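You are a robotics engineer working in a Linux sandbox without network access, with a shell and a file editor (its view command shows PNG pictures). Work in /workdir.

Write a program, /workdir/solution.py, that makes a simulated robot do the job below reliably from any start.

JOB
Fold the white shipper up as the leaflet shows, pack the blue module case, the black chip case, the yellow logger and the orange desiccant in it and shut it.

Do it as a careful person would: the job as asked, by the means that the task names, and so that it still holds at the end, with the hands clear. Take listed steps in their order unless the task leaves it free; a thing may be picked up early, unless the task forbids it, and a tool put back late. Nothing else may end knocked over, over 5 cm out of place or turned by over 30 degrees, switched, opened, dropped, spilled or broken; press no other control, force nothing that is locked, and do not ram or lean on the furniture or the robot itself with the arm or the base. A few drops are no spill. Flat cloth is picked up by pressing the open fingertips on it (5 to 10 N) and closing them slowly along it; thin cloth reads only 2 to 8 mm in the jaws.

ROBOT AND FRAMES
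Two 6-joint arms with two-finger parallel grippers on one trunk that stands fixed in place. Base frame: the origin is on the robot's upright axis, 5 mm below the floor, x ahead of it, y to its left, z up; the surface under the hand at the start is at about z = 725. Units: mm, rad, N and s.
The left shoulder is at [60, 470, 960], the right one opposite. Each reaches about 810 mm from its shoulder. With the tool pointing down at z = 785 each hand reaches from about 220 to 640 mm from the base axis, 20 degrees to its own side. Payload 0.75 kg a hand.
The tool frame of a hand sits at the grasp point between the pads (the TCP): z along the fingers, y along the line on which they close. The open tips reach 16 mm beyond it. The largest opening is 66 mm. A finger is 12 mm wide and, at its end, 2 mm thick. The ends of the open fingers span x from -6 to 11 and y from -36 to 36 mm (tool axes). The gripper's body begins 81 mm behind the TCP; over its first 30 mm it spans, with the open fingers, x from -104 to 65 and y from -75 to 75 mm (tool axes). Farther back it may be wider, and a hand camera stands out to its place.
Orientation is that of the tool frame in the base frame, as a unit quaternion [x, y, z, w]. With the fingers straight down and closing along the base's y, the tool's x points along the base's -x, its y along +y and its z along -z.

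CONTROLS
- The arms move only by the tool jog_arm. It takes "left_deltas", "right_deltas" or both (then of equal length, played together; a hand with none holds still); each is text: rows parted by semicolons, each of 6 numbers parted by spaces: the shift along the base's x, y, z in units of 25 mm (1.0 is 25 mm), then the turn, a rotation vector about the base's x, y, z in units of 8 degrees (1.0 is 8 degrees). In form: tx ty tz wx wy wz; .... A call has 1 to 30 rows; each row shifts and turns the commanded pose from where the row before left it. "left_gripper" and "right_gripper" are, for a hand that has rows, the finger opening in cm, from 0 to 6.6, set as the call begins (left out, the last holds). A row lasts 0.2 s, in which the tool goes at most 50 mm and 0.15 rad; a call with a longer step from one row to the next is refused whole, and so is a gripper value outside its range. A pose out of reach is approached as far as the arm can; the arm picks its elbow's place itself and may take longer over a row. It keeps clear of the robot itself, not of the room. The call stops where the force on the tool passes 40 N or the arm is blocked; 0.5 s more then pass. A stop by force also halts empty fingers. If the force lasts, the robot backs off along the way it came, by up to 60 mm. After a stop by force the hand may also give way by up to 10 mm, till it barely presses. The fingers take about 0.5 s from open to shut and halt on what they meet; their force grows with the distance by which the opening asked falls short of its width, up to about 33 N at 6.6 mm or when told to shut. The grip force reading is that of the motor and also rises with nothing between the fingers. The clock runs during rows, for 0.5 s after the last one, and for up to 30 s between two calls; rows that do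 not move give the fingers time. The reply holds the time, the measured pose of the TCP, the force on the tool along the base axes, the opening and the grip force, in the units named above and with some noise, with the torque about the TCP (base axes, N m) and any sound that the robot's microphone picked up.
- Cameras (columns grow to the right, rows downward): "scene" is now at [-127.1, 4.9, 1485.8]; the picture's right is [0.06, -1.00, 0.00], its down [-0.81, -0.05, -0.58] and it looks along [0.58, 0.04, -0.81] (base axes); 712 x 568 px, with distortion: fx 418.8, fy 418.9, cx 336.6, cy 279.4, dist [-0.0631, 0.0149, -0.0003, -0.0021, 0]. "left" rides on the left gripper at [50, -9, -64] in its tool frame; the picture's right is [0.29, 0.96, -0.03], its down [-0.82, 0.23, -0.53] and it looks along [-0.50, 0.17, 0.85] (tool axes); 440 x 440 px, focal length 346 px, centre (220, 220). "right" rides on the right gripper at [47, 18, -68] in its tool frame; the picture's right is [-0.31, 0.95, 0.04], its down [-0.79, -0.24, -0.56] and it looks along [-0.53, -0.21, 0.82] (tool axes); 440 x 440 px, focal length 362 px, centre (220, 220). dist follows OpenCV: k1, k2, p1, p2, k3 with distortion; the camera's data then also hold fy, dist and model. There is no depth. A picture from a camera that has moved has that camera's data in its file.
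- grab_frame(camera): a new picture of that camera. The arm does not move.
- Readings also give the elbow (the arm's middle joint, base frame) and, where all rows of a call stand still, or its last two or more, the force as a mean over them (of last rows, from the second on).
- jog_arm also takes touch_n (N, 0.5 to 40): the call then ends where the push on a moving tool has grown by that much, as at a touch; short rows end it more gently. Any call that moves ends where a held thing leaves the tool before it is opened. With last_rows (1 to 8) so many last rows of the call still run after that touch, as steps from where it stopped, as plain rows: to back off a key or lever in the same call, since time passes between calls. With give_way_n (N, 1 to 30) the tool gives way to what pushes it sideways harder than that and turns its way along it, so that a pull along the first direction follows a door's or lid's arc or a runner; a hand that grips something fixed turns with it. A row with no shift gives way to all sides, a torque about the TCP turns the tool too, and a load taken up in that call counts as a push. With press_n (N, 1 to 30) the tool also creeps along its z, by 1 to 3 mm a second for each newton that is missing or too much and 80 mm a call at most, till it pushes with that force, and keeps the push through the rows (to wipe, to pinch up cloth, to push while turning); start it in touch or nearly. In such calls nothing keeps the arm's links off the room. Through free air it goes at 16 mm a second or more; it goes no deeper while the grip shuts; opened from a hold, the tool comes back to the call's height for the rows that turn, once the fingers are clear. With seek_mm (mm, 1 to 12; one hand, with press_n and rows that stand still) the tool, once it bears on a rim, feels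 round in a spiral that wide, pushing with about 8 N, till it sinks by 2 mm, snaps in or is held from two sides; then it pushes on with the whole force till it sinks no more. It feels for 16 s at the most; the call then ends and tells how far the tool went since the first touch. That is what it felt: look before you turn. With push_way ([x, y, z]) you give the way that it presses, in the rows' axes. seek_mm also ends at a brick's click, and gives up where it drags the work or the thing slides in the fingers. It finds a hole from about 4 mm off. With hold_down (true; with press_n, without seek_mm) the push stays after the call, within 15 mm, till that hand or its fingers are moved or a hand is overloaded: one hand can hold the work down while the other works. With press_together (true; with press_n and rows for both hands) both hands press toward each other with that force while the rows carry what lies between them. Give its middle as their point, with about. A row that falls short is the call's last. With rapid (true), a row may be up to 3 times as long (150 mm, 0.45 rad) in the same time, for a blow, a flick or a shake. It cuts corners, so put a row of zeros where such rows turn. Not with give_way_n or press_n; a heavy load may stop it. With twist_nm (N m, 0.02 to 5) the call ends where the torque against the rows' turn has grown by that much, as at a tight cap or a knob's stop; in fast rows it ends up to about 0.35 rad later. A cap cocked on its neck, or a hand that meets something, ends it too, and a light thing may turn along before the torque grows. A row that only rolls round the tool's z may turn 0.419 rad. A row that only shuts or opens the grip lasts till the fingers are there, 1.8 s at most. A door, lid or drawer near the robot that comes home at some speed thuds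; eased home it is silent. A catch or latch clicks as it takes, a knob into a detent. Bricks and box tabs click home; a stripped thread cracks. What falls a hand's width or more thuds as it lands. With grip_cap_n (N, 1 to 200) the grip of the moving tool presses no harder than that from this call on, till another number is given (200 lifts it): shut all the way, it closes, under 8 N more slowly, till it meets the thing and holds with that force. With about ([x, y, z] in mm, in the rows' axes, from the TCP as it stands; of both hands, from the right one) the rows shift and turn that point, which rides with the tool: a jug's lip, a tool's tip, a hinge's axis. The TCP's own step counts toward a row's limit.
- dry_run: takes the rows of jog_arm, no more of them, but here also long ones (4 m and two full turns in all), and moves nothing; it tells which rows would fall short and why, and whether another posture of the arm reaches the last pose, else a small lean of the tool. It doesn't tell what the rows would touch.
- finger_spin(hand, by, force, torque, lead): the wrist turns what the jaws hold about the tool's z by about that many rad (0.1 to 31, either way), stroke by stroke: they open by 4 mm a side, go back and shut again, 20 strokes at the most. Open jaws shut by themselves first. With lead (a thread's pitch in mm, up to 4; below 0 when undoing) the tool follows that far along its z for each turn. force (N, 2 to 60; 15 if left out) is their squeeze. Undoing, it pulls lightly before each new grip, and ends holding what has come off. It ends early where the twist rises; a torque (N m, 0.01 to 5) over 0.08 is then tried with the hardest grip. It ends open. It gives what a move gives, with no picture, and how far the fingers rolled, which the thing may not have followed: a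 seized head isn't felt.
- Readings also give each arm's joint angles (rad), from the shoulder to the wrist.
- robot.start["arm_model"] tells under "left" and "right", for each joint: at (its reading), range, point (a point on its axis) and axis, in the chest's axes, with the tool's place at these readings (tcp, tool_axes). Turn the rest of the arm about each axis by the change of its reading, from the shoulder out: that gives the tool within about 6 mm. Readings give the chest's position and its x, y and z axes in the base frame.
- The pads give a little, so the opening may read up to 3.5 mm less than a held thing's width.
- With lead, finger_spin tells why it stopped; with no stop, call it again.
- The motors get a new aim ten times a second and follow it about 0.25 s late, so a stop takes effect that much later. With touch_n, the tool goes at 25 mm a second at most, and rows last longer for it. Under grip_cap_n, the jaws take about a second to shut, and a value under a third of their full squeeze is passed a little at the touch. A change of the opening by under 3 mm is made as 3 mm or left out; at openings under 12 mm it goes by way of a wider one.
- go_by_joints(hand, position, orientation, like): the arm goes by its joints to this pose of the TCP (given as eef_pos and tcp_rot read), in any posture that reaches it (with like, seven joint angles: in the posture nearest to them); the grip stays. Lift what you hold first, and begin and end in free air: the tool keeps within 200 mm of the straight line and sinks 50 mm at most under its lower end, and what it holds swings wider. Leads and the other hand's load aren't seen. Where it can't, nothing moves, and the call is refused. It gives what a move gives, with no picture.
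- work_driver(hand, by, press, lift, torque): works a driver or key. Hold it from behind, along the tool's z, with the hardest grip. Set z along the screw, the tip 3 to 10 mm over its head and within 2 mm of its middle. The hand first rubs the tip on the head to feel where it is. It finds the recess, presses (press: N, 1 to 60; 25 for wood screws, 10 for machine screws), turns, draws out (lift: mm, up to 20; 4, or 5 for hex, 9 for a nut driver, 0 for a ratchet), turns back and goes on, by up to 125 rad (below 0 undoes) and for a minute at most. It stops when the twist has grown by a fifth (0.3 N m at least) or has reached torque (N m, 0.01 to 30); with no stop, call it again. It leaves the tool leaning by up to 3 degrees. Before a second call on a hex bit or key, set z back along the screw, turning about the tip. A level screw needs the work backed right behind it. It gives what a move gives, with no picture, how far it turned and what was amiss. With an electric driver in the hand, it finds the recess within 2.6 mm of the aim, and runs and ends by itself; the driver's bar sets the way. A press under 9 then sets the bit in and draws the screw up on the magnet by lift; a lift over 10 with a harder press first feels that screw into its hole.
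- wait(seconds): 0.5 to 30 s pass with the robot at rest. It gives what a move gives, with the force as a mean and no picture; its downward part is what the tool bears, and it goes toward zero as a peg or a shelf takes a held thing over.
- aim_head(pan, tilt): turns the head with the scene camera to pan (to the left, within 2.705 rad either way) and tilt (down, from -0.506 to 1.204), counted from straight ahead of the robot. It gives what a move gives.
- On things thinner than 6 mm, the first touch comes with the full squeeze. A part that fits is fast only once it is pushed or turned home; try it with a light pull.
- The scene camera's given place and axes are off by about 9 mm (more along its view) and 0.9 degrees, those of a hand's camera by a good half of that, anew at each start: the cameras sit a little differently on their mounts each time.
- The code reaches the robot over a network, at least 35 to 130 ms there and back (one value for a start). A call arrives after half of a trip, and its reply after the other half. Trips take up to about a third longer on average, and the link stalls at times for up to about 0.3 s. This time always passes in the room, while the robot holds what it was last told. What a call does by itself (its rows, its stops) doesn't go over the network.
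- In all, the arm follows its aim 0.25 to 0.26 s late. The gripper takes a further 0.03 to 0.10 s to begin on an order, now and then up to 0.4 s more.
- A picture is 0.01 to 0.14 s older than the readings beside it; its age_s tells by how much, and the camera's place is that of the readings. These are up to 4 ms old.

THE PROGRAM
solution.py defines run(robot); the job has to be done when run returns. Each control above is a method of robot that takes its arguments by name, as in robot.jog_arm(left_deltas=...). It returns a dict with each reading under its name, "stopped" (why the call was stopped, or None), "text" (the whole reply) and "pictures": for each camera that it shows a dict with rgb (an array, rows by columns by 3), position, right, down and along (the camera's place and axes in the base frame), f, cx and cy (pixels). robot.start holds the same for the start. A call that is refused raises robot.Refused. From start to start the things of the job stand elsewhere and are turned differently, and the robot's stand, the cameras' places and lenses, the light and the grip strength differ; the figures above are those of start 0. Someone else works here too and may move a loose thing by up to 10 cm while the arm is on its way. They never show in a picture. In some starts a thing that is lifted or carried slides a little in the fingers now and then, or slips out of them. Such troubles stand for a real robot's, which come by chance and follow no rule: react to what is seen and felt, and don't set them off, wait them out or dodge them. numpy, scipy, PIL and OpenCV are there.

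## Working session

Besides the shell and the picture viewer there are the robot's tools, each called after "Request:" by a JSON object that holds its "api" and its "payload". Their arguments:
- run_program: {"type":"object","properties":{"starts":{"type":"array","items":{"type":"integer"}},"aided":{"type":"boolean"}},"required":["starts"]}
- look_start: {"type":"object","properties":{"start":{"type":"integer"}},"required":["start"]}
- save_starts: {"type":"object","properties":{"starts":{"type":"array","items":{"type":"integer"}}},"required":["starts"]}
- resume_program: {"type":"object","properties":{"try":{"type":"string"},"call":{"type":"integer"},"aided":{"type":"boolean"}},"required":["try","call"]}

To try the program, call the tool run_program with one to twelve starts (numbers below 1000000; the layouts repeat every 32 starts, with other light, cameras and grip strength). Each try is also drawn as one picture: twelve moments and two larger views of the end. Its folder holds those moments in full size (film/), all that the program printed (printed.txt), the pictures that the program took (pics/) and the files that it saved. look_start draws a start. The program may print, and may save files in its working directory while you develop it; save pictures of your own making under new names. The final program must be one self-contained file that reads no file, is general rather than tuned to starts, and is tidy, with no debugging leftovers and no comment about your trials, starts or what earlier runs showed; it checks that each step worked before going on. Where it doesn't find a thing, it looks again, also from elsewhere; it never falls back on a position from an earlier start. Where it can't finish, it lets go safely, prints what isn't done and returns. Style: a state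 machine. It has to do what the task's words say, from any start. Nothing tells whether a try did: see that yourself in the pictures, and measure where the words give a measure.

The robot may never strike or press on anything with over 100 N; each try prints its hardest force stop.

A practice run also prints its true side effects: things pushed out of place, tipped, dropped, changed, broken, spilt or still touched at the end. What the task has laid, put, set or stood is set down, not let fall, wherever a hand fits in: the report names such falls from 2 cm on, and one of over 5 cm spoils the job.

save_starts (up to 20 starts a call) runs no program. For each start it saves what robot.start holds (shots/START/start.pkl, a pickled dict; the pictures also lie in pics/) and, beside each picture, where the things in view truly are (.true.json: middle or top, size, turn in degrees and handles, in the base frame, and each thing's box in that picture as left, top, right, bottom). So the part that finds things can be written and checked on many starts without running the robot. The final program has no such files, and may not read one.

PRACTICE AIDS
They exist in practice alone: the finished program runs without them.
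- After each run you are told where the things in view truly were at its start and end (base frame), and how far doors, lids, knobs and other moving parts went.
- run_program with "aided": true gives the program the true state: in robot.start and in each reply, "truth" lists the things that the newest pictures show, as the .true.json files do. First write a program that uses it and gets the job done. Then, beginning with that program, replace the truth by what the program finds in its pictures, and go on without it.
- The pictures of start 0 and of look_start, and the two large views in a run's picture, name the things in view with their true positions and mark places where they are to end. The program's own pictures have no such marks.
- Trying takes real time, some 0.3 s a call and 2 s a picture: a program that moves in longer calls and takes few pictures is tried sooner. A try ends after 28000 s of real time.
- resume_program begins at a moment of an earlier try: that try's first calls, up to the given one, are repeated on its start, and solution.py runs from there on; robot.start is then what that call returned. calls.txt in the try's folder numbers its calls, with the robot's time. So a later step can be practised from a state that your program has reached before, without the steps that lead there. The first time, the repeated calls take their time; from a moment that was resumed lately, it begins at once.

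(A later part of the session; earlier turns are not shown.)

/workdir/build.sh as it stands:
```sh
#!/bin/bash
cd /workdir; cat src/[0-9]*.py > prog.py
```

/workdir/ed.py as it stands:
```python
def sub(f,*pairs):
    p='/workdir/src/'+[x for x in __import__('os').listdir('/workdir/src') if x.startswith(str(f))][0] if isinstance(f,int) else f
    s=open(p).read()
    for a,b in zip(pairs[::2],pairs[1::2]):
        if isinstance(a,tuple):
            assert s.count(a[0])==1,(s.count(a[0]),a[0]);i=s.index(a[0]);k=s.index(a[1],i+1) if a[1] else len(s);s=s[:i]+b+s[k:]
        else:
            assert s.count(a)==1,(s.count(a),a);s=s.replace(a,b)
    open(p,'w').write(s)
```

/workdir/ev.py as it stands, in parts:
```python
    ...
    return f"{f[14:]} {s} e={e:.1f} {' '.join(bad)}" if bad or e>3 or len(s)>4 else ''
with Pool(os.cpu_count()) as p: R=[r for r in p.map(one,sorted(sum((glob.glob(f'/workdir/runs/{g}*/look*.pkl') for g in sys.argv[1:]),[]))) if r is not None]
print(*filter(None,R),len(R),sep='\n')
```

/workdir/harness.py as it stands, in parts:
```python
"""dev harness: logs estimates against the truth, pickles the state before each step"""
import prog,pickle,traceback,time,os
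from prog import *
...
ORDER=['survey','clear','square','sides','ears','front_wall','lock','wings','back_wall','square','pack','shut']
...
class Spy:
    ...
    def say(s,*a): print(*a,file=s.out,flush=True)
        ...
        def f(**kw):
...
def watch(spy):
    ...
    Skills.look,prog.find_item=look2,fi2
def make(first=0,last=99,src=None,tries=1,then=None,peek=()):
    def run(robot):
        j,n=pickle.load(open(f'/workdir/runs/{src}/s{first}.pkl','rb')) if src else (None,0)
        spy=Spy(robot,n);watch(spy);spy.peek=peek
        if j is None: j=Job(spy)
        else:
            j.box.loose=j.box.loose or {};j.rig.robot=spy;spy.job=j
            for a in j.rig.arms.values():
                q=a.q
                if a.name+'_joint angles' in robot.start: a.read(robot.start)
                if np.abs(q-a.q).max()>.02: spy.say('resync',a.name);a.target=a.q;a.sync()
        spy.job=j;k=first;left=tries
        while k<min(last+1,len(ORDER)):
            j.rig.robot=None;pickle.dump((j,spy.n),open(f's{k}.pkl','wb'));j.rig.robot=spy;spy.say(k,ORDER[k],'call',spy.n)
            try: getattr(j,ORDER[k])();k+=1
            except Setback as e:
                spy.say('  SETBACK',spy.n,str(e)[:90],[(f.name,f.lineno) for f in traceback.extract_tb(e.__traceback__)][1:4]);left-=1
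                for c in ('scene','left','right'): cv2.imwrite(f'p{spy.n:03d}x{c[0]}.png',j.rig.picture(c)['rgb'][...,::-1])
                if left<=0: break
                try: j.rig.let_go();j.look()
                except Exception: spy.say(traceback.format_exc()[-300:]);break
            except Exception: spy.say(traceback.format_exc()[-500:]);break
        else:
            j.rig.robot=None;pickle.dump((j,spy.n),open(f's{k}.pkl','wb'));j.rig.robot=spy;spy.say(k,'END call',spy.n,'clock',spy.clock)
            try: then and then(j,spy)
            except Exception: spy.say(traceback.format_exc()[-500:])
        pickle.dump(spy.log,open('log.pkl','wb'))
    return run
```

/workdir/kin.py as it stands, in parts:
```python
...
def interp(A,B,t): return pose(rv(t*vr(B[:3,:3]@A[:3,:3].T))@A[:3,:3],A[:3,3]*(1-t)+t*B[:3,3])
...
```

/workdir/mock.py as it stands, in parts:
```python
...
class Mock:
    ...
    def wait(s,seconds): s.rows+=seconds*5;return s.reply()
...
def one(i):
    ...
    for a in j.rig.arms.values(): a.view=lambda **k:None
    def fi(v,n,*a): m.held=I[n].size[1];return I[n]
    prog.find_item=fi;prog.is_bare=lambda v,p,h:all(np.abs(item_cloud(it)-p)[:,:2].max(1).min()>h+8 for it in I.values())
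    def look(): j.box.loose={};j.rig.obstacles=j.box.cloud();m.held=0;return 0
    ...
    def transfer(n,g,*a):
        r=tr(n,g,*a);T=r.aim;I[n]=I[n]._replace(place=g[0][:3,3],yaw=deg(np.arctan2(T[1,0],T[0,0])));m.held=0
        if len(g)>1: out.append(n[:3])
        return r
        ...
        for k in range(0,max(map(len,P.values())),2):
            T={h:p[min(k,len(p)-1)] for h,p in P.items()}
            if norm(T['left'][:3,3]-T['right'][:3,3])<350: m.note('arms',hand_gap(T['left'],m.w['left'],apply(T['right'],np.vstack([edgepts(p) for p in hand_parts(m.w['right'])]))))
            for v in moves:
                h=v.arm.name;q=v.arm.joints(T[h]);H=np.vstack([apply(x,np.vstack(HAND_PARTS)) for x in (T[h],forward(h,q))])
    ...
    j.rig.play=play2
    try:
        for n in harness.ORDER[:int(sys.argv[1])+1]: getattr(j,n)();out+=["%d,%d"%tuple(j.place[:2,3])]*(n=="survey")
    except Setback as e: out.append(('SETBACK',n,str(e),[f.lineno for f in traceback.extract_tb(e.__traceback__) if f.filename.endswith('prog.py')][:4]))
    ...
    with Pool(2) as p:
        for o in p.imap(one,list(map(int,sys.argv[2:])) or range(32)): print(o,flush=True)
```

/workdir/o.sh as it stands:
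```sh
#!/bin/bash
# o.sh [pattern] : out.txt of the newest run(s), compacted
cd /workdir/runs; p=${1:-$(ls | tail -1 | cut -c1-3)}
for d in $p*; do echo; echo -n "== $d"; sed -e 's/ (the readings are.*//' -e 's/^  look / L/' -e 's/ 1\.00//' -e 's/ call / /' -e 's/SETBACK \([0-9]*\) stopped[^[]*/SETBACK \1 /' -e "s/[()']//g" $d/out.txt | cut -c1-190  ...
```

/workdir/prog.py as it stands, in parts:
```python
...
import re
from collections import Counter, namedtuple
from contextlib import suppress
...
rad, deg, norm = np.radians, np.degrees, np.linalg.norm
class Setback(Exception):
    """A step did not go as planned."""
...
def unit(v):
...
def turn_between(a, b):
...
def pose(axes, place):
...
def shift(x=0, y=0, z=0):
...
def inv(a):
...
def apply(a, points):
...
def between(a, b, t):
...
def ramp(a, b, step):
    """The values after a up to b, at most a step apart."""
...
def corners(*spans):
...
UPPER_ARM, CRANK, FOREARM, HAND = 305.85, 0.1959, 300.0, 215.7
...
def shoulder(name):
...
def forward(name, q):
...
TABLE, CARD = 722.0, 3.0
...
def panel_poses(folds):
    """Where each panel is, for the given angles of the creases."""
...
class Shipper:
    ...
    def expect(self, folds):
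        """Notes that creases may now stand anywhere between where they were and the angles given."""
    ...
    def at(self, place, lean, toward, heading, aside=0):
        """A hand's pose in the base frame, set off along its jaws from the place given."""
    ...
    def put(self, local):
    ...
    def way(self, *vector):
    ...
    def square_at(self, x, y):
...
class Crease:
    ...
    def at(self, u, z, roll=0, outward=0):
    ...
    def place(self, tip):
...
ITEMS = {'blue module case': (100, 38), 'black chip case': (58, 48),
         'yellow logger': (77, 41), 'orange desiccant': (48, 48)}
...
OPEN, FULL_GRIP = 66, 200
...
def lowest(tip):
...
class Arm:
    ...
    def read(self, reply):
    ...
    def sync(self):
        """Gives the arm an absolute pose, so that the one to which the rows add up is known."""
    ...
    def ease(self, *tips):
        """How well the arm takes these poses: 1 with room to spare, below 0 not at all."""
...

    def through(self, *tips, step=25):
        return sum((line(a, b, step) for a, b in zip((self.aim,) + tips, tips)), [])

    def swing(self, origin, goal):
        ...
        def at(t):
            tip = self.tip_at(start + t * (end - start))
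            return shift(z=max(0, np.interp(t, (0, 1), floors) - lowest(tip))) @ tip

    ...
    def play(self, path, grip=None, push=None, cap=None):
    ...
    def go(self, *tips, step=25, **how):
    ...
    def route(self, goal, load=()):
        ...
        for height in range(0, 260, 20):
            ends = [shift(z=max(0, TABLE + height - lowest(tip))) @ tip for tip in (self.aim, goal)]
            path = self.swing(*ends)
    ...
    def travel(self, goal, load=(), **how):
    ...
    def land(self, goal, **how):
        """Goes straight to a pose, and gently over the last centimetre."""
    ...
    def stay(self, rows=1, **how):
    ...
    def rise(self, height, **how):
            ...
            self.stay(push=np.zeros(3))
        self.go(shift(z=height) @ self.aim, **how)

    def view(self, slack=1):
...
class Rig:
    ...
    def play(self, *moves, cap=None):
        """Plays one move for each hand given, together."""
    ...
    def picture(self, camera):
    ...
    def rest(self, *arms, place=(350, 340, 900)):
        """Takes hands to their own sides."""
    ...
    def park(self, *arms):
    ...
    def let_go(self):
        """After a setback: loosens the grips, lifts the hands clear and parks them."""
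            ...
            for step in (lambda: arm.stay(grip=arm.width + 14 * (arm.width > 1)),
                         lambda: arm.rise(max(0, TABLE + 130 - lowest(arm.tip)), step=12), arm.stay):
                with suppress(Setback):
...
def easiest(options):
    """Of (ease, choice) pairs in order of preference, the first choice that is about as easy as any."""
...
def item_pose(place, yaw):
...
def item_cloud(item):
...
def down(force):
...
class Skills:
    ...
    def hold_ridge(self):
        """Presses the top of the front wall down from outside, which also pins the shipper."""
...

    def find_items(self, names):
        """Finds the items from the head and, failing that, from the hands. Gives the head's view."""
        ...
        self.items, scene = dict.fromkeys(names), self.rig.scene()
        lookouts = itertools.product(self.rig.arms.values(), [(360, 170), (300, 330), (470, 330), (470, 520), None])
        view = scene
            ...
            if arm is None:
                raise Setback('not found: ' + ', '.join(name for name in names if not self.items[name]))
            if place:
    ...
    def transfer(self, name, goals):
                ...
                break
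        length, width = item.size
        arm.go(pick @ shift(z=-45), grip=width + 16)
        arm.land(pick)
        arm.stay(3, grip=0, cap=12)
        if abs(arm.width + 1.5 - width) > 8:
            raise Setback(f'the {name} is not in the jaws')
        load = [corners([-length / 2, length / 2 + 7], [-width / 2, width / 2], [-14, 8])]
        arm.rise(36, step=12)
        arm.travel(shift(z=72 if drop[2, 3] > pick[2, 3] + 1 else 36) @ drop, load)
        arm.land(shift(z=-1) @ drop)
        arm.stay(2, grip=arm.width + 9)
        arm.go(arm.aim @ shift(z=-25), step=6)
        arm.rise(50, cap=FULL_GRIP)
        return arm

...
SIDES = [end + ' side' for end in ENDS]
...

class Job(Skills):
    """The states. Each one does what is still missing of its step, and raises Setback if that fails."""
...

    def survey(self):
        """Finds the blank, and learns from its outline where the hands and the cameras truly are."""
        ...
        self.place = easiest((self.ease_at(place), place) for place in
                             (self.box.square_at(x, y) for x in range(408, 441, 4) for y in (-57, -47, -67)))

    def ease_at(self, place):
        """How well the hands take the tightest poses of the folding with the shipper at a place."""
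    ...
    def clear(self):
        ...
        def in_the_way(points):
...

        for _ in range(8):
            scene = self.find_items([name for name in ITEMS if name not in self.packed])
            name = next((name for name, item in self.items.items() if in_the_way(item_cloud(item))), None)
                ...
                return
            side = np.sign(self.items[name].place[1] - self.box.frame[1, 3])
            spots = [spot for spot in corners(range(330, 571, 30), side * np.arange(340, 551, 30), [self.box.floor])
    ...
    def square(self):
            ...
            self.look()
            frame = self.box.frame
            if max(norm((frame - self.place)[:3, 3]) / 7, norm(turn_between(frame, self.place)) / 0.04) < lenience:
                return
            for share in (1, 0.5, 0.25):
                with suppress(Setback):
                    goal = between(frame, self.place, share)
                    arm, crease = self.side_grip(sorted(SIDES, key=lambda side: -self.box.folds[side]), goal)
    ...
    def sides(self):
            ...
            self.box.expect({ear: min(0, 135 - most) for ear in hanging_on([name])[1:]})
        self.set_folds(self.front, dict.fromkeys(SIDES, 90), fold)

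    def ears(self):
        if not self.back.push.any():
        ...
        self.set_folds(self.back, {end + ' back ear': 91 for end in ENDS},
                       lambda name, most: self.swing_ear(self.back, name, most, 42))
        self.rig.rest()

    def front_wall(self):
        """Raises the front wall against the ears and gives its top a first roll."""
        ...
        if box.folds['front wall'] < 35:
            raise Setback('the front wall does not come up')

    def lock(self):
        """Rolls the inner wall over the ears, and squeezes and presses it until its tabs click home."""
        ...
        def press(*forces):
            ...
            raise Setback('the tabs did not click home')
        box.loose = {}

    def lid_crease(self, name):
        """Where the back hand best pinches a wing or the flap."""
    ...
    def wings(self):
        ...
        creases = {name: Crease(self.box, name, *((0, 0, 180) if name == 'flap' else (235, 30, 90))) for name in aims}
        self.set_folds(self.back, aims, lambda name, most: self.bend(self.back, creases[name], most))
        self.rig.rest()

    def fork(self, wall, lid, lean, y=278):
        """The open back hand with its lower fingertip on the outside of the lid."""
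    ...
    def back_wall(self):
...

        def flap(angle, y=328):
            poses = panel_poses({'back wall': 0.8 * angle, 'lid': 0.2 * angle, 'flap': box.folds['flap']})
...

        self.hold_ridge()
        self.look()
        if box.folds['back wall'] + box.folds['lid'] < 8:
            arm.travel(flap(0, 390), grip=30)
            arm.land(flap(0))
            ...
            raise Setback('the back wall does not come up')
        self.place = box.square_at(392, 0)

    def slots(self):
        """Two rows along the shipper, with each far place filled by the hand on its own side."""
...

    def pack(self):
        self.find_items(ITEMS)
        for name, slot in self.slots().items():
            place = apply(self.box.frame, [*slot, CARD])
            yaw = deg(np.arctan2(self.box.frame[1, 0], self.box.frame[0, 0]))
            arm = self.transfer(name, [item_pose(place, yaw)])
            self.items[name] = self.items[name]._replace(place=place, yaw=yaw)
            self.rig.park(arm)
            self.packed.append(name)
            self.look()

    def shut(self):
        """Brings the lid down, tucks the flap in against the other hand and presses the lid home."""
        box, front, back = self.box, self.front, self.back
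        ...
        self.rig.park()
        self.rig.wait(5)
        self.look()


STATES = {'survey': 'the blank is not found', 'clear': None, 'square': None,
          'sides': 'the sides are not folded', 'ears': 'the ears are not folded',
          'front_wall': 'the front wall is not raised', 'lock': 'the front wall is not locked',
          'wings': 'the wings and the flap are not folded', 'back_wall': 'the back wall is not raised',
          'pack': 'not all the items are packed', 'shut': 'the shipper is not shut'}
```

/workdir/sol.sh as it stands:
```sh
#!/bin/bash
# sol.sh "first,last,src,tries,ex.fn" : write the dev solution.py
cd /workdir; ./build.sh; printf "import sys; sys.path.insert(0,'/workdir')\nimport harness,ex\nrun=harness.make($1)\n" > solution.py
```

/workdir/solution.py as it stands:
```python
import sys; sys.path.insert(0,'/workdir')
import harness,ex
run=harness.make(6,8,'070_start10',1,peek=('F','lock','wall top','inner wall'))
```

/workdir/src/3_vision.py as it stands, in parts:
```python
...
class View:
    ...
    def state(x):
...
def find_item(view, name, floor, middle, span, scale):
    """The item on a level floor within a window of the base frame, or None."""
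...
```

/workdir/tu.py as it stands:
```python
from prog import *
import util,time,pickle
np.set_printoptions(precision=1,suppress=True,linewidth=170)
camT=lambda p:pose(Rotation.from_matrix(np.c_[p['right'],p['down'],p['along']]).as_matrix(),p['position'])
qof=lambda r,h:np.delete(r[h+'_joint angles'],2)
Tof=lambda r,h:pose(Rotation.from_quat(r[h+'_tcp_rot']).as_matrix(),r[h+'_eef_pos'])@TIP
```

```bash
cd /workdir && export OMP_NUM_THREADS=1 OPENBLAS_NUM_THREADS=1 && python3 - <<'E'
from ed import sub
sub(6,("        arm.stay(4, push=press)","        u, inset = crease.place"),'''        arm.stay(4, push=press)
        self.box.expect({crease.name: start + 17})
        for _ in range(3):
            u = crease.place(arm.tip)[0] - arm.width / 2
            arm.play([crease.at(u, CARD, tilt, width / 2) for width in np.linspace(arm.width - 2, reach - u, 3)],
                     grip=reach - u - 3, cap=24, push=press + 2 * inward)
            u = crease.place(arm.tip)[0] - arm.width / 2
            if u + arm.width < reach + 2:
                break
            tilt += 0.7
            arm.play([crease.at(u, CARD, tilt, arm.width / 2)])
''',"        u, inset = crease.place(arm.tip)[0] - arm.width / 2, arm.width - reach\n        rolls = np.array(ramp(tilt, 0, 1)","        inset, rolls = arm.width - reach, np.array(ramp(tilt, 0, 0.6)",
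"((0, -2.5), (0, -2.2), (2, -3.2), (2, -1.5), (0, -2.2))","((0, -2.2), (0, -1.7), (2, -2.8), (2, -1.3), (0, -3.3))",
"def hold(self, arm, y, lean=40, force=20):","def hold(self, arm, y, lean=40, force=22):",
"        arm.stay(4, push=down(force))\n","        arm.press(down(force))\n","self.front.stay(4, push=down(20))","self.front.press(down(22))")
sub(4,"    def rise(self",'''    def press(self, force):
        """Bears on what the hand is about to touch, with a force that counts from where that stops it."""
        self.stay(3, push=0.6 * force)
        self.play([shift(z=(self.tip - self.aim)[2, 3]) @ self.aim] * 2, push=force)

    def rise(self''')
sub(7,'''        def press(*forces):
            for force in forces:
                back.play([back.tip] * 3, push=box.way(0, force / 3, -force))

''','',"        press(15, 22)\n","        back.press(box.way(0, 7, -22))\n","        press(2)\n","        back.stay(push=down(2))\n","        press(15, 24)\n","        back.press(box.way(0, 7, -24))\n",
"(235, 30, 90))) for name","(220, 30, 90))) for name","'near wing', 235, 30, 90","'near wing', 220, 30, 90","self.hold(self.front, 162)","self.hold(self.front, 170)","box.at([0, 162, 9]","box.at([0, 170, 9]")
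E
./build.sh; time python3 mock.py 99 2>&1 | cut -c1-150
```

```text
0 412,-57
1 416,-57
2 408,-57 blu yel
3 432,-67 yel ora ('SETBACK', 'back_wall', 'the left hand does not reach that far', [1504, 814, 883, 773])
4 420,-57 bla
5 416,-57 bla ora q3:0.4@[1533,1230]
6 408,-57 q3:0.44@[1533,1230]
7 412,-57
8 420,-57 bla q3:0.29@[1533,1230]
9 408,-57 ('SETBACK', 'pack', 'the left hand does not reach that far', [1533, 1230, 830, 823])
10 420,67 ora
11 412,-57 yel
12 420,-57 bla q3:0.43@[1533,1230]
13 408,-57 ora
14 412,-57 yel ora q3:0.44@[1533,1230]
15 424,-67 bla yel
16 408,-57
17 420,-67
18 420,-57 blu bla q3:0.33@[1533,1230]
19 408,-57 ora
20 420,-67 bla
21 420,-67
22 408,-57 blu bla ora
23 412,-57 blu bla yel
24 412,-57 bla yel q3:0.49@[1533,1230]
25 412,-57
26 412,-47 ora
27 412,57 blu bla yel ora
28 416,57 yel ora lim:-0.02@[1343,1181]
29 412,-57 bla
30 420,-67 blu yel
31 408,-57 bla yel ora
real	1m13.565s
user	2m25.330s
sys	0m0.124s
```

```bash
cd /workdir && export OMP_NUM_THREADS=1 OPENBLAS_NUM_THREADS=1 && sed -n '/^ITEM\|^BLUE/,$p' src/3_vision.py | tail -62
```

```text
ITEMS = {'blue module case': (100, 38), 'black chip case': (58, 48),
         'yellow logger': (77, 41), 'orange desiccant': (48, 48)}
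BLUE, BLACK, YELLOW, ORANGE = ITEMS
ITEM_HEIGHT = 17.5
Item = namedtuple('Item', 'name place yaw size')


def colour_masks(image, name):
    """Which pixels have the item's colour, the red of the cases' bands and the white of the labels."""
    hue, saturation, value = np.moveaxis(cv2.cvtColor(image.astype(np.float32), cv2.COLOR_RGB2HSV), -1, 0)
    vivid = (saturation > 0.36) & (value > 0.55)
    dark = value < (0.9 * cv2.GaussianBlur(value, (0, 0), 3)).clip(0.4, 0.7)
    own = {BLUE: vivid & (hue > 195) & (hue < 265), BLACK: ~vivid & dark,
           YELLOW: vivid & (hue > 37) & (hue < 70), ORANGE: vivid & (hue > 11) & (hue < 35)}[name]
    return own, vivid & ((hue > 265) | (hue < 11)) & (name in (BLUE, BLACK)), ~vivid & (value > 1.25)


def grown(mask, by):
    return cv2.dilate(mask.astype(np.uint8), np.ones((2 * by + 1,) * 2, np.uint8))


def find_item(view, name, floor, middle, span, scale):
    """The item on a level floor within a window of the base frame, or None."""
    top = floor + ITEM_HEIGHT
    image = view.from_above(cv2.GaussianBlur(view.rgb, (0, 0), 0.5), middle, span, top, scale)
    free = view.from_above(view.free.astype(np.uint8), middle, span, top, scale) > 0
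    if free.mean() < 0.05:
        return None
    own, red, white = colour_masks(image / np.maximum(np.median(image[free], 0), 1), name)
    mask = (own | red) & free
    _, labels, stats, _ = cv2.connectedComponentsWithStats(grown(mask | white & grown(mask, 4), 1))
    eye, best, least = view.camera[:3, 3], None, 0.4
    for label in np.flatnonzero(stats[1:, cv2.CC_STAT_AREA] * scale ** 2 > 800) + 1:
        blob = mask & (labels == label)
        if own[blob].mean() < 0.25 or name == BLACK and red[blob].sum() * scale ** 2 < 60:
            continue
        above = cv2.convexHull((np.argwhere(blob) * scale + middle - span).astype(np.float32))
        below = (eye[:2] + (above - eye[:2]) * (eye[2] - floor) / (eye[2] - top)).astype(np.float32)
        area, footprint = cv2.intersectConvexConvex(above, below)
        if area > 300:
            place, size, yaw = cv2.minAreaRect(footprint)
            size, yaw = np.sort(size)[::-1] + scale, yaw + 90 * (size[0] < size[1])
            misfit = np.abs(np.log(size / ITEMS[name])).max()
            if misfit < least:
                best, least = Item(name, np.r_[place, floor], yaw, size), misfit
    return best


def is_bare(view, spot, half):
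    """Whether a square of the table shows whole and has nothing on it."""
    image, free = (view.from_above(layer, spot[:2], (half, half), spot[2], 4)
                   for layer in (view.rgb, view.free.astype(np.uint8)))
    level = np.log(cv2.GaussianBlur(image.astype(np.float32), (0, 0), 1) + 5)
    return free.all() and np.abs(level - np.median(level, (0, 1))).max() < 0.22
```

```bash
cd /workdir && export OMP_NUM_THREADS=1 OPENBLAS_NUM_THREADS=1 && python3 - <<'E'
from ed import sub
sub(4,"    def through(self",'''    def raised(self, tip, height):
        """A pose higher up, and nearer to the shoulder where the arm would have to stretch for it."""
        wrist = apply(inv(self.flaws.root) @ tip, [0, 0, -HAND]) - shoulder(self.name)
        excess = norm(wrist + [0, 0, max(height, 0)]) - max(norm(wrist), 590)
        return shift(*-1.1 * max(excess, 0) * unit(wrist[:2]), max(height, 0)) @ tip

    def through(self''',
"return shift(z=max(0, np.interp(t, (0, 1), floors) - lowest(tip))) @ tip","return self.raised(tip, np.interp(t, (0, 1), floors) - lowest(tip))",
"[shift(z=max(0, TABLE + height - lowest(tip))) @ tip for","[self.raised(tip, TABLE + height - lowest(tip)) for",
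"self.go(shift(z=height) @ self.aim, **how)","self.go(self.raised(self.aim, height), **how)",
"arm.rise(max(0, TABLE + 130 - lowest(arm.tip)), step=12)","arm.rise(TABLE + 130 - lowest(arm.tip), step=12)")
sub(6,("    def find_items(self","        lookouts ="),'''    def find_items(self):
        """Finds the items from the head and, failing that, from the hands. Gives the head's view."""
        def search(view):
            for name in ITEMS:
                self.items[name] = self.items[name] or find_item(view, name, self.box.floor, (480, 0), (290, 700), 2)
            return all(self.items.values())

        self.rig.park()
        self.items, scene = dict.fromkeys(ITEMS), self.rig.scene()
''',"name for name in names if not","name for name in ITEMS if not",
("        length, width = item.size\n",None),'''        length, width = item.size
        load = [corners([-length / 2, length / 2 + 7], [-width / 2, width / 2], [-14, 8])]
        arm.go(pick @ shift(z=-45), grip=width + 16)
        arm.land(pick)
        for step in (lambda: arm.stay(3, grip=0, cap=12), lambda: arm.rise(30, step=12),
                     lambda: arm.travel(arm.raised(drop, 72 if drop[2, 3] > pick[2, 3] + 1 else 30), load)):
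            step()
            if abs(arm.width + 1.5 - width) > 10:
                raise Setback(f'the {name} is not in the jaws')
        arm.land(shift(z=-1) @ drop)
        arm.stay(2, grip=arm.width + 9)
        arm.go(arm.aim @ shift(z=-25), step=6)
        arm.rise(50, cap=FULL_GRIP)
''')
sub(7,("class Job(Skills):","    def survey"),'''STEPS = {'sides': 'the sides are not folded up', 'ears': 'the ears are not folded in',
         'front_wall': 'the front wall is not raised', 'lock': 'the front wall is not locked',
         'wings': 'the wings and the flap are not folded', 'back_wall': 'the back wall is not raised',
         'pack': 'not all four items are packed', 'shut': 'the shipper is not shut'}
MOST_SETBACKS = 5


class Job(Skills):
    """The state machine. Each state does what is still missing of its step and names the next state."""

    def __init__(self, robot):
        super().__init__(robot)
        self.state, self.undone, self.setbacks = 'survey', list(STEPS), 0
        self.place = self.slots = None

    def advance(self):
        try:
            self.state = getattr(self, self.state)()
        except Setback as setback:
            print(f'{self.state}: {setback}')
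            self.setbacks += 1
            self.state = 'recover' if self.setbacks <= MOST_SETBACKS else 'give_up'

    def step_done(self):
        self.undone, self.setbacks = self.undone[1:], 0
        if self.undone:
            return 'clear' if self.misplacement() > 2.2 else self.undone[0]

    def recover(self):
        self.rig.let_go()
        if self.box is None:
            return 'survey'
        self.look()
        return 'clear'

    def give_up(self):
        with suppress(Setback):
            self.rig.let_go()
        print('Not done: ' + '; '.join(STEPS[step] for step in self.undone) + '.')

    def misplacement(self):
        frame = self.box.frame
        return max(norm((frame - self.place)[:3, 3]) / 7, norm(turn_between(frame, self.place)) / 0.04)

    def is_packed(self, item):
        return np.all(np.abs(apply(inv(self.box.frame), item.place)[:2]) < (82, 64))

''',"for y in (-57, -47, -67)))\n","for y in (-57, -47, -67)))\n        return 'clear'\n",
("        for _ in range(8):\n            scene","            side = np.sign"),'''        if self.undone == ['shut']:
            return 'square'
        for _ in range(8):
            scene = self.find_items()
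            name = next((name for name, item in self.items.items()
                         if in_the_way(item_cloud(item)) and not self.is_packed(item)), None)
            if name is None:
                return 'square'
''',
'''            frame = self.box.frame
            if max(norm((frame - self.place)[:3, 3]) / 7, norm(turn_between(frame, self.place)) / 0.04) < lenience:
                return
''','''            if self.misplacement() < lenience:
                return self.undone[0]
''',"goal = between(frame, self.place, share)","goal = between(self.box.frame, self.place, share)",
"dict.fromkeys(SIDES, 90), fold)\n","dict.fromkeys(SIDES, 90), fold)\n        return self.step_done()\n",
"most, 42))\n        self.rig.rest()\n","most, 42))\n        self.rig.rest()\n        return self.step_done()\n",
"front wall does not come up')\n","front wall does not come up')\n        return self.step_done()\n",
"        box.loose = {}\n","        box.loose = {}\n        return self.step_done()\n",
"creases[name], most))\n        self.rig.rest()\n","creases[name], most))\n        self.rig.rest()\n        return self.step_done()\n",
"        self.place = box.square_at(392, 0)\n","        self.place = box.square_at(392, 0)\n        return self.step_done()\n",
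("        def flap(angle, y=328):","        self.hold_ridge()"),'''        def flap(angle, y=328, x=None):
            poses = panel_poses({'back wall': 0.8 * angle, 'lid': 0.2 * angle, 'flap': box.folds['flap']})
            place = [along if x is None else x, y, CARD / 2]
            return box.put(poses['flap'] @ pose([[-1, 0, 0], [0, 0, -1], [0, -1, 0]], place))

''',"            arm.travel(flap(0, 390)","""            along = easiest((arm.ease(flap(0, 390, x), flap(57, x=x), flap(30, 380, x)), x) for x in (0, -25, -50))
            arm.travel(flap(0, 390)""",
"    def slots(self):","    def plan_slots(self):",
("    def pack(self):","    def shut("),'''    def pack(self):
        for _ in range(7):
            self.find_items()
            self.look()
            self.slots = self.slots or self.plan_slots()
            name = next((name for name in self.slots if not self.is_packed(self.items[name])), None)
            if name is None:
                return self.step_done()
            yaw = deg(np.arctan2(self.box.frame[1, 0], self.box.frame[0, 0]))
            self.transfer(name, [item_pose(apply(self.box.frame, [*self.slots[name], CARD]), yaw)])
        raise Setback('the items do not stay in the shipper')

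''',("        self.rig.wait(5)\n        self.look()",None),'''        self.rig.wait(5)
        self.look()
        if box.folds['back wall'] + box.folds['lid'] < 174:
            raise Setback('the lid does not stay down')
        return self.step_done()


def run(robot):
    job = Job(robot)
    while job.state:
        job.advance()
''')
sub(1,"from collections import Counter, namedtuple","from collections import namedtuple")
sub('harness.py',("def make(",None),'''def make(src=None,last=None,tries=1,then=None,peek=()):
    """src='run/state' to resume; last=state before which to stop"""
    def run(robot):
        j,n=pickle.load(open(f'/workdir/runs/{src}.pkl','rb')) if src else (None,0)
        spy=Spy(robot,n);watch(spy);spy.peek=peek
        if j is None: j=Job(spy)
        spy.job=j;j.rig.robot=spy;left=[tries]
        for a in j.rig.arms.values():
            q=a.q
            if a.name+'_joint angles' in robot.start: a.read(robot.start)
            if np.abs(q-a.q).max()>.02: spy.say('resync',a.name);a.target=a.q;a.sync()
        def told(text):
            tb=sys.exc_info()[2];left[0]-=1
            spy.say('  SETBACK',spy.n,text.partition(': ')[2][:100],[(f.name,f.lineno) for f in traceback.extract_tb(tb)][1:4])
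            for c in ('scene','left','right'): cv2.imwrite(f'p{spy.n:03d}x{c[0]}.png',j.rig.picture(c)['rgb'][...,::-1])
        prog.print=told
        try:
            while left[0]>0:
                j.rig.robot=None;pickle.dump((j,spy.n),open(f'{spy.n}.pkl','wb'));j.rig.robot=spy;spy.say(spy.n,j.state)
                if j.state in (None,last): then and then(j,spy);break
                j.advance()
        except Exception: spy.say(traceback.format_exc()[-500:])
        pickle.dump(spy.log,open('log.pkl','wb'))
    return run
''',"import prog,pickle","import sys,prog,pickle")
sub('mock.py',"    def fi(v,n,*a): m.held=I[n].size[1];return I[n]","    def fi(v,n,*a): m.held=I[n].size[1]*(a[-1]<1);return I[n]",
"r=tr(n,g,*a);T=r.aim;I[n]=I[n]._replace(place=g[0][:3,3],yaw=deg(np.arctan2(T[1,0],T[0,0])))","r=tr(n,g,*a);I[n]=I[n]._replace(place=g[0][:3,3],yaw=0)",
"for n in harness.ORDER[:int(sys.argv[1])+1]: getattr(j,n)();","while (n:=j.state): j.state=getattr(j,n)();","sys.argv[2:]","sys.argv[1:]")
import os;os.system('./build.sh')
from harness import *
j,n=pickle.load(open('runs/074_start10/s7.pkl','rb'));j.state='wings';j.undone=list(STEPS)[4:];j.setbacks=0;j.slots=None;pickle.dump((j,n),open('runs/074_start10/289.pkl','wb'))
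E
sed -i 's/ -e .s\/SETBACK[^ ]* [^ ]* [^ ]* [^ ]* [^ ]*//' o.sh; python3 mock.py 3 8 9 18 | cut -c1-150; ./sol.sh "'074_start10/289',None,2"; cat o.sh | tail -1
```

```text
3 432,-67 yel ora bla
8 420,-57 bla
9 408,-57 yel
18 420,-57 blu bla
for d in $p*; do echo; echo -n "== $d"; sed -e 's/ (the readings are.*//' -e 's/^  look / L/' -e 's/ 1\.00//' -e 's/ call / /' -e "s/[()']//g" $d/out.txt | cut -c1-190 | awk '/^[0-9]/{printf "\n%s:",$0;next}{printf " |%s",$0}'; done; echo
```

Request:
{"api": "resume_program", "payload": {"try": "074_start10", "call": 289, "aided": true}}

```text
start 10: the program ran to its end; ended at 1243 s after 242 calls; force stops 0; side effects: none; picture: runs/075_start10/film.png
truly, at the start (base frame, mm): white shipper middle [477.0, 22.0, 716.0], turned 179.0 degrees; blue module case middle [531.0, 472.0, 723.0], turned 70.0 degrees; white shipper inside top [477.0, 20.0, 717.0], turned 179.0 degrees; black chip case middle [321.0, -405.0, 723.0], turned -74.0 degrees; yellow logger middle [259.0, -496.0, 723.0], turned -22.0 degrees; orange desiccant middle [506.0, 309.0, 724.0], turned 175.0 degrees; white shipper right front ear middle [353.0, 136.0, 716.0], turned to -0.0 degrees (shut 90.0, open 0.0); white shipper wall top middle [479.0, 161.0, 716.0], turned to -0.0 degrees (shut 90.0, open 0.0); white shipper front wall middle [479.0, 133.0, 716.0], turned to -0.0 degrees (shut 90.0, open 0.0); white shipper inner wall middle [480.0, 188.0, 716.0], turned to -0.0 degrees (shut 90.0, open 0.0); white shipper right side middle [351.0, 24.0, 716.0], turned to 0.0 degrees (shut 90.0, open 0.0); white shipper right lid wing middle [357.0, -197.0, 716.0], turned to 0.0 degrees (shut 90.0, open 0.0); white shipper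 lid middle [473.0, -196.0, 716.0], turned to 0.0 degrees (shut 90.0, open 0.0); white shipper right back ear middle [349.0, -87.0, 716.0], turned to 0.0 degrees (shut 90.0, open 0.0); white shipper left front ear middle [605.0, 132.0, 716.0], turned to -0.0 degrees (shut 90.0, open 0.0); white shipper lid flap middle [471.0, -297.0, 716.0], turned to 0.0 degrees (shut 90.0, open 0.0)
truly, at the end (base frame, mm): orange desiccant middle [325.0, 32.0, 727.0], turned -154.0 degrees
truly, parts that move: white shipper right front ear turns from 90 (shut) to 0 (open) degrees: -0 at the start, -0 to 97 on the way, 89.6 at the end; white shipper wall top turns from 90 (shut) to 0 (open) degrees: -0 at the start, -0 to 94.6 on the way, 94.3 at the end; white shipper front wall turns from 90 (shut) to 0 (open) degrees: -0 at the start, -0 to 91.4 on the way, 89.4 at the end; white shipper inner wall turns from 90 (shut) to 0 (open) degrees: -0 at the start, -0 to 113.4 on the way, 84.8 at the end; white shipper right side turns from 90 (shut) to 0 (open) degrees: 0 at the start, 0 to 89.8 on the way, 89.8 at the end; white shipper right lid wing turns from 90 (shut) to 0 (open) degrees: 0 at the start, 0 to 147.4 on the way, 87.9 at the end; white shipper lid turns from 90 (shut) to 0 (open) degrees: 0 at the start, -2.3 to 94.6 on the way, 94.6 at the end; white shipper right back ear turns from 90 (shut) to 0 (open) degrees: 0 at the start, 0 to 90 on the way, 89.4 at the end
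```

```bash
cd /workdir && ./o.sh | sed 's/ wt=9[01].80 iw=90.99//g'
```

```text
== 075_start10
289 wings: | L301 0.92 fw=11/11 | L313 0.90 fw=28/28 | L325 0.90 nw=3/3 | L337 0.90 nw=23/24 | L349 0.89 f=22/24 | L379 0.89 f=59/60 fw=83/86 nw=85/88 | L388 0.89 f=67/67
391 back_wall: | L407 0.91 bw=10/12 l=1/-2 | L418 0.79 [-0.7  2.7] bw=25 l=7/-2 f=67/58
418 clear: |  item 421 black [ 320. -407.] err [-1.  -2.1] 0 [0.5 1.2] |  item 423 black [ 320. -408.] err [-0.7 -3.1] 0 [1.5 0.7]
434 square: | L436 0.81 [-0.6  2.4] l=7/-2 f=67/58 | L438 0.87 [-0.5  2.6] l=7/-2 f=67/58 | L445 0.77 [0.6 2.2] l=7/-2 f=67/58 ns=88
445 pack: | L448 0.78 [0.6 2.3] l=7/-2 f=67/58 |  item 450 blue  [534. 469.] err [ 3.1 -2.8] -1 [-3.1  1.7] | L462 0.92 [1.6 2.1] |  item 464 orang [509. 305.] err [ 3.4 -3.9] 32 [0.8 0.6] | L476 0.88 [1.7 2.1] |  item 478 black [ 420. -462.] err [ 1.2 -3.7] -1 [1.5 0.7] | L491 0.88 [1.6 2.1] |  item 493 yello [ 256. -497.] err [-2.9 -0.6] -1 [0.2 1.3] | L505 0.85 [1.7 2.2]
505 shut: | L507 0.86 [1.8 2.1] wt=85/95 iw=106/85 | L511 0.85 [1.8 2.2] wt=85/95 iw=106/85 | L531 0.80 bw=86 l=98
531 None:
```

```bash
cd /workdir && cp prog.py good_prog.py && cd runs/075_start10 && ../../mont.py a 3 420 p418.png p505.png p531.png; ls film | tail -4
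```

```text
08_1063s.png
09_1128s.png
10_1163s.png
11_1243s.png
```

View /workdir/v/a.png

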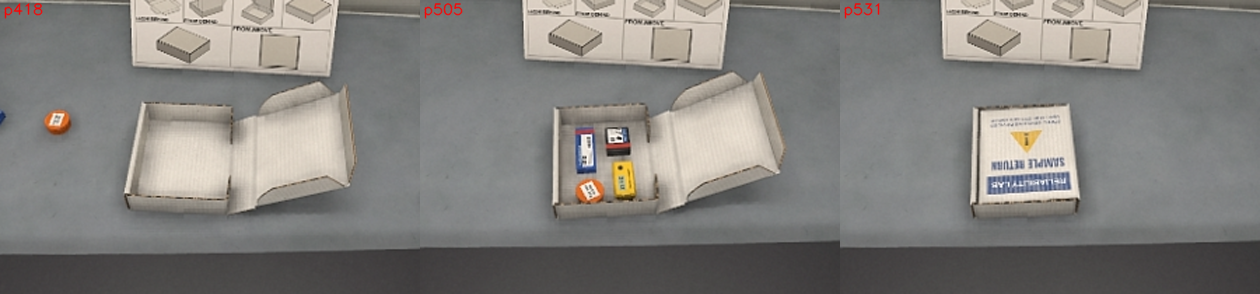

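```bash
cd /workdir; ls v | head -30 | tr '\n' ' '; python3 - <<'E'
import cv2
a=cv2.imread('start0/pics/000_scene.png');print(a.shape)
cv2.imwrite('v/a.png',cv2.resize(a[20:200,230:520],None,fx=3.5,fy=3.5,interpolation=cv2.INTER_CUBIC))
E
```

```text
a.png b.png m0.png m1.png m2.png m3.png z0.png (568, 712, 3)
```

View /workdir/v/a.png

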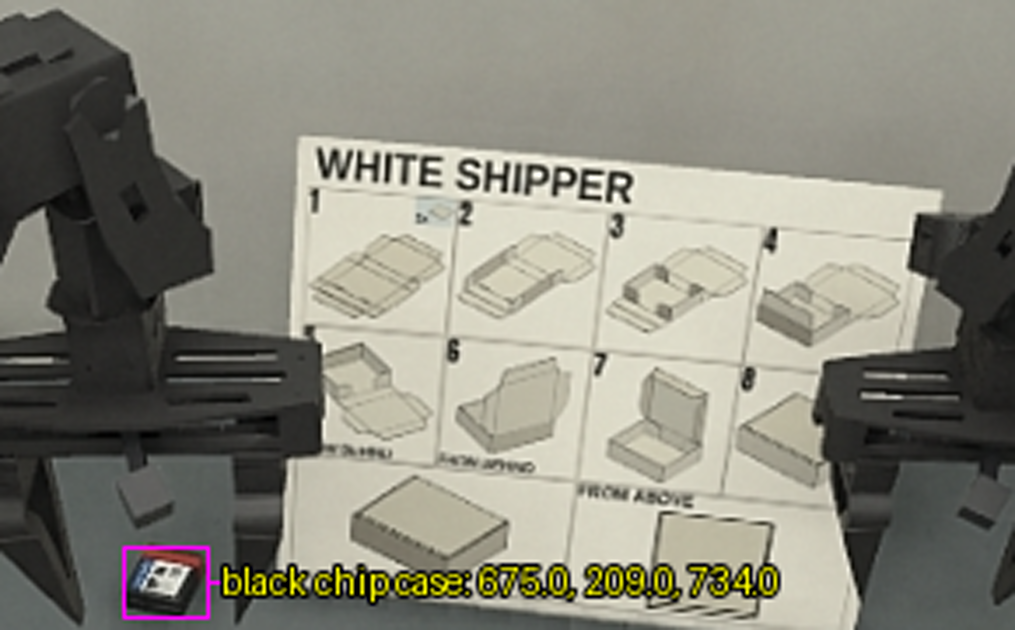

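```bash
cd /workdir && python3 - <<'E'
from ed import sub
sub(7,"        if self.undone == ['shut']:\n","        if self.undone[0] in ('pack', 'shut'):\n")
E
./build.sh; cp prog.py solution.py
```

```text
(no output)
```

Request:
{"api": "run_program", "payload": {"starts": [39]}}

```text
start 39: the program ran to its end; ended at 1010 s after 572 calls; force stops 0; side effects: none; picture: runs/076_start39/film.png
truly, at the start (base frame, mm): white shipper middle [443.0, -56.0, 717.0], turned 11.0 degrees; blue module case middle [545.0, -388.0, 723.0], turned -109.0 degrees; white shipper inside top [443.0, -55.0, 718.0], turned 11.0 degrees; black chip case middle [335.0, 446.0, 724.0], turned 71.0 degrees; yellow logger middle [459.0, -474.0, 724.0], turned 98.0 degrees; orange desiccant middle [458.0, 402.0, 724.0], turned -28.0 degrees; white shipper left front ear middle [340.0, -190.0, 717.0], turned to -0.0 degrees (shut 90.0, open 0.0); white shipper front wall middle [463.0, -166.0, 717.0], turned to -0.0 degrees (shut 90.0, open 0.0); white shipper wall top middle [469.0, -193.0, 717.0], turned to -0.0 degrees (shut 90.0, open 0.0); white shipper inner wall middle [474.0, -220.0, 717.0], turned to -0.0 degrees (shut 90.0, open 0.0); white shipper left side middle [319.0, -80.0, 717.0], turned to 0.0 degrees (shut 90.0, open 0.0); white shipper right front ear middle [587.0, -144.0, 717.0], turned to -0.0 degrees (shut 90.0, open 0.0); white shipper left back ear middle [299.0, 29.0, 717.0], turned to 0.0 degrees (shut 90.0, open 0.0); white shipper left lid wing middle [288.0, 139.0, 717.0], turned to 0.0 degrees (shut 90.0, open 0.0); white shipper lid middle [403.0, 157.0, 717.0], turned to 0.0 degrees (shut 90.0, open 0.0); white shipper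 back wall middle [422.0, 53.0, 717.0], turned to -0.0 degrees (shut 90.0, open 0.0)
truly, at the end (base frame, mm): white shipper middle [311.0, -78.0, 717.0], turned -28.0 degrees; blue module case middle [545.0, -388.0, 723.0], turned -109.0 degrees; white shipper inside top [312.0, -77.0, 718.0], turned -28.0 degrees; black chip case middle [335.0, 446.0, 724.0], turned 71.0 degrees; yellow logger middle [459.0, -474.0, 724.0], turned 98.0 degrees; orange desiccant middle [458.0, 402.0, 724.0], turned -28.0 degrees; white shipper right front ear middle [370.0, -236.0, 717.0], turned to 0.1 degrees (shut 90.0, open 0.0); white shipper inner wall middle [234.0, -226.0, 717.0], turned to -0.0 degrees (shut 90.0, open 0.0); white shipper wall top middle [246.0, -201.0, 717.0], turned to -0.0 degrees (shut 90.0, open 0.0); white shipper lid flap middle [459.0, 204.0, 717.0], turned to 0.0 degrees (shut 90.0, open 0.0)
truly, parts that move: white shipper left front ear turns from 90 (shut) to 0 (open) degrees: -0 at the start, -0 to -0 on the way, -0 at the end; white shipper front wall turns from 90 (shut) to 0 (open) degrees: -0 at the start, -0 to 0.2 on the way, 0 at the end; white shipper wall top turns from 90 (shut) to 0 (open) degrees: -0 at the start, -0 to -0 on the way, -0 at the end; white shipper inner wall turns from 90 (shut) to 0 (open) degrees: -0 at the start, -0 to -0 on the way, -0 at the end; white shipper left side turns from 90 (shut) to 0 (open) degrees: 0 at the start, 0 to 88.2 on the way, 46.2 at the end; white shipper right front ear turns from 90 (shut) to 0 (open) degrees: -0 at the start, -0 to 0.1 on the way, 0.1 at the end; white shipper left back ear turns from 90 (shut) to 0 (open) degrees: 0 at the start, 0 to 0 on the way, -0 at the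 end; white shipper left lid wing turns from 90 (shut) to 0 (open) degrees: 0 at the start, 0 to 0 on the way, 0 at the end
sides: the far side does not come up
square: the far side does not come up
square: the far side does not come up
square: the far side does not come up
square: the far side does not come up
square: the far side does not come up
Not done: the sides are not folded up; the ears are not folded in; the front wall is not raised; the front wall is not locked; the wings and the flap are not folded; the back wall is not raised; not all four items are packed; the shipper is not shut.
```

```bash
cd /workdir; cat runs/076*/printed.txt
```

```text
sides: the far side does not come up
square: the far side does not come up
square: the far side does not come up
square: the far side does not come up
square: the far side does not come up
square: the far side does not come up
Not done: the sides are not folded up; the ears are not folded in; the front wall is not raised; the front wall is not locked; the wings and the flap are not folded; the back wall is not raised; not all four items are packed; the shipper is not shut.
```

```bash
cd /workdir && cat > lp.py <<'E'
#!/usr/bin/env python3
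"""lp.py run : pinches: inner u, inner z, outer z, width (u from the crease)"""
import sys,pickle,glob
sys.path.insert(0,'/workdir')
from prog import *
for d in sorted(glob.glob('/workdir/runs/'+sys.argv[1]+'*')):
  last=0;print(d[-8:],end='')
  for e in pickle.load(open(d+'/log.pkl','rb')):
    w=[x[0] for x in e['where'] if x[0] not in('call','play','go','stay','press')]
    if w and w[-1]=='pinch' and norm(e['push'])>9:
        f=e['flaws'];T=inv(e['B'])@f.root@forward(e['h'],e['q']+f.joints);P=apply(T,[[0,s*e['w']/2,0] for s in(1,-1)]);k=int(abs(T[1,1])>.7);a,b=P[np.argsort(abs(P[:,k]))]
        c=(101.5 if a[1]<120 else 97) if k==0 else 135.6 if a[1]<0 else 298.5
        if e['n']>last+3: print('\n',e['n'],e['h'][0],'%d,%d'%tuple(e['B'][:2,3]),'at %d,%d'%tuple(a[:2]),end='')
        last=e['n'];print(' | %.0f %.1f %.1f %.1f'%(abs(a[k])-c,a[2],b[2],e['w']),end='')
  print()
E
./sol.sh "None,'ears',1"
```

```text
(no output)
```

Request:
{"api": "run_program", "payload": {"starts": [39], "aided": true}}

```text
start 39: the program ran to its end; ended at 329 s after 159 calls; force stops 0; side effects: none; picture: runs/077_start39/film.png
truly, at the start (base frame, mm): white shipper middle [443.0, -56.0, 717.0], turned 11.0 degrees; blue module case middle [545.0, -388.0, 723.0], turned -109.0 degrees; white shipper inside top [443.0, -55.0, 718.0], turned 11.0 degrees; black chip case middle [335.0, 446.0, 724.0], turned 71.0 degrees; yellow logger middle [459.0, -474.0, 724.0], turned 98.0 degrees; orange desiccant middle [458.0, 402.0, 724.0], turned -28.0 degrees; white shipper left front ear middle [340.0, -190.0, 717.0], turned to -0.0 degrees (shut 90.0, open 0.0); white shipper front wall middle [463.0, -166.0, 717.0], turned to -0.0 degrees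 (shut 90.0, open 0.0); white shipper wall top middle [469.0, -193.0, 717.0], turned to -0.0 degrees (shut 90.0, open 0.0); white shipper inner wall middle [474.0, -220.0, 717.0], turned to -0.0 degrees (shut 90.0, open 0.0); white shipper left side middle [319.0, -80.0, 717.0], turned to 0.0 degrees (shut 90.0, open 0.0); white shipper right front ear middle [587.0, -144.0, 717.0], turned to -0.0 degrees (shut 90.0, open 0.0); white shipper left back ear middle [299.0, 29.0, 717.0], turned to 0.0 degrees (shut 90.0, open 0.0); white shipper left lid wing middle [288.0, 139.0, 717.0], turned to 0.0 degrees (shut 90.0, open 0.0); white shipper lid middle [403.0, 157.0, 717.0], turned to 0.0 degrees (shut 90.0, open 0.0); white shipper back wall middle [422.0, 53.0, 717.0], turned to -0.0 degrees (shut 90.0, open 0.0)
truly, at the end (base frame, mm): white shipper middle [387.0, -67.0, 717.0], turned -6.0 degrees; blue module case middle [545.0, -388.0, 723.0], turned -109.0 degrees; white shipper inside top [387.0, -65.0, 718.0], turned -6.0 degrees; black chip case middle [335.0, 446.0, 724.0], turned 71.0 degrees; yellow logger middle [459.0, -474.0, 724.0], turned 98.0 degrees; orange desiccant middle [458.0, 402.0, 724.0], turned -28.0 degrees; white shipper inner wall middle [371.0, -232.0, 717.0], turned to -0.0 degrees (shut 90.0, open 0.0); white shipper lid flap middle [418.0, 251.0, 717.0], turned to 0.0 degrees (shut 90.0, open 0.0); white shipper wall top middle [373.0, -205.0, 717.0], turned to -0.0 degrees (shut 90.0, open 0.0); white shipper front wall middle [376.0, -177.0, 717.0], turned to 0.0 degrees (shut 90.0, open 0.0); white shipper left front ear middle [258.0, -167.0, 735.0], turned to 0.0 degrees (shut 90.0, open 0.0); white shipper left lid wing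 middle [293.0, 164.0, 717.0], turned to 0.0 degrees (shut 90.0, open 0.0); white shipper lid middle [408.0, 150.0, 717.0], turned to -0.0 degrees (shut 90.0, open 0.0); white shipper right front ear middle [502.0, -191.0, 717.0], turned to 0.2 degrees (shut 90.0, open 0.0); white shipper right lid wing middle [524.0, 141.0, 717.0], turned to 0.3 degrees (shut 90.0, open 0.0); white shipper left back ear middle [280.0, 55.0, 735.0], turned to 0.0 degrees (shut 90.0, open 0.0)
truly, parts that move: white shipper left front ear turns from 90 (shut) to 0 (open) degrees: -0 at the start, -0 to -0 on the way, 0 at the end; white shipper front wall turns from 90 (shut) to 0 (open) degrees: -0 at the start, -0 to 0.2 on the way, 0 at the end; white shipper wall top turns from 90 (shut) to 0 (open) degrees: -0 at the start, -0 to -0 on the way, -0 at the end; white shipper inner wall turns from 90 (shut) to 0 (open) degrees: -0 at the start, -0 to -0 on the way, -0 at the end; white shipper left side turns from 90 (shut) to 0 (open) degrees: 0 at the start, 0 to 88.3 on the way, 46.8 at the end; white shipper right front ear turns from 90 (shut) to 0 (open) degrees: -0 at the start, -0 to 0.2 on the way, 0.2 at the end; white shipper left back ear turns from 90 (shut) to 0 (open) degrees: 0 at the start, 0 to 0 on the way, 0 at the end; white shipper left lid wing turns from 90 (shut) to 0 (open) degrees: 0 at the start, 0 to 0 on the way, 0 at the end
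```

```bash
cd /workdir && ./o.sh; ./lp.py 077; ./lp.py 075
```

```text
== 077_start39
0 survey:
59 clear:
61 square: | L75 ns=18/19 | L87 ns=29/30 | L96 ns=46/47
96 sides: | L108 fs=0 | L120 fs=1 | L132 fs=0 | L144 fs=1 | L156 fs=1 |  SETBACK 156 the far side does not come up [sides, 1413, start_fold, 1123]
_start39
 67 r 443,-57 at -89,-53 | -12 4.1 1.3 66.0 | -10 4.5 2.1 59.7 | -11 4.6 35.4 55.5
 79 r 443,-57 at -91,-54 | -10 4.0 1.8 65.1 | -8 4.3 2.4 54.3 | -10 5.4 32.0 48.3
 100 r 417,-59 at 90,-53 | -11 4.7 2.5 66.0 | -12 4.6 2.8 58.8 | -15 4.6 33.8 52.5
 112 r 412,-60 at 90,-54 | -11 4.4 2.9 66.0 | -11 3.8 2.2 58.2 | -15 4.2 33.9 53.1
 124 r 406,-62 at 88,-53 | -13 3.8 1.2 65.7 | -14 3.8 1.1 60.0 | -16 4.4 34.0 53.1
 136 r 400,-63 at 87,-53 | -14 3.8 2.8 65.7 | -15 3.9 2.7 60.6 | -18 5.0 35.6 54.6
 148 r 393,-66 at 90,-55 | -11 4.1 1.3 65.4 | -10 3.9 1.3 57.6 | -12 5.2 33.7 51.0
_start10
 293 r 416,54 at 80,227 | -17 2.5 -0.1 65.1 | -18 2.5 0.1 56.7 | -22 3.7 31.6 50.2
 305 r 414,52 at 82,225 | -14 2.4 0.8 65.5 | -16 2.4 0.7 53.3 | -21 3.2 29.1 46.4
 317 r 410,51 at -81,227 | -16 3.6 0.9 65.9 | -13 3.6 1.2 56.3 | -13 3.9 30.4 48.1
 329 r 409,52 at -81,227 | -15 3.3 1.1 65.7 | -13 3.7 1.7 55.9 | -14 4.1 32.0 50.4
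 341 r 409,52 at -1,280 | -18 3.4 0.8 65.3 | -16 2.8 0.8 57.5 | -15 3.6 32.8 51.7
```

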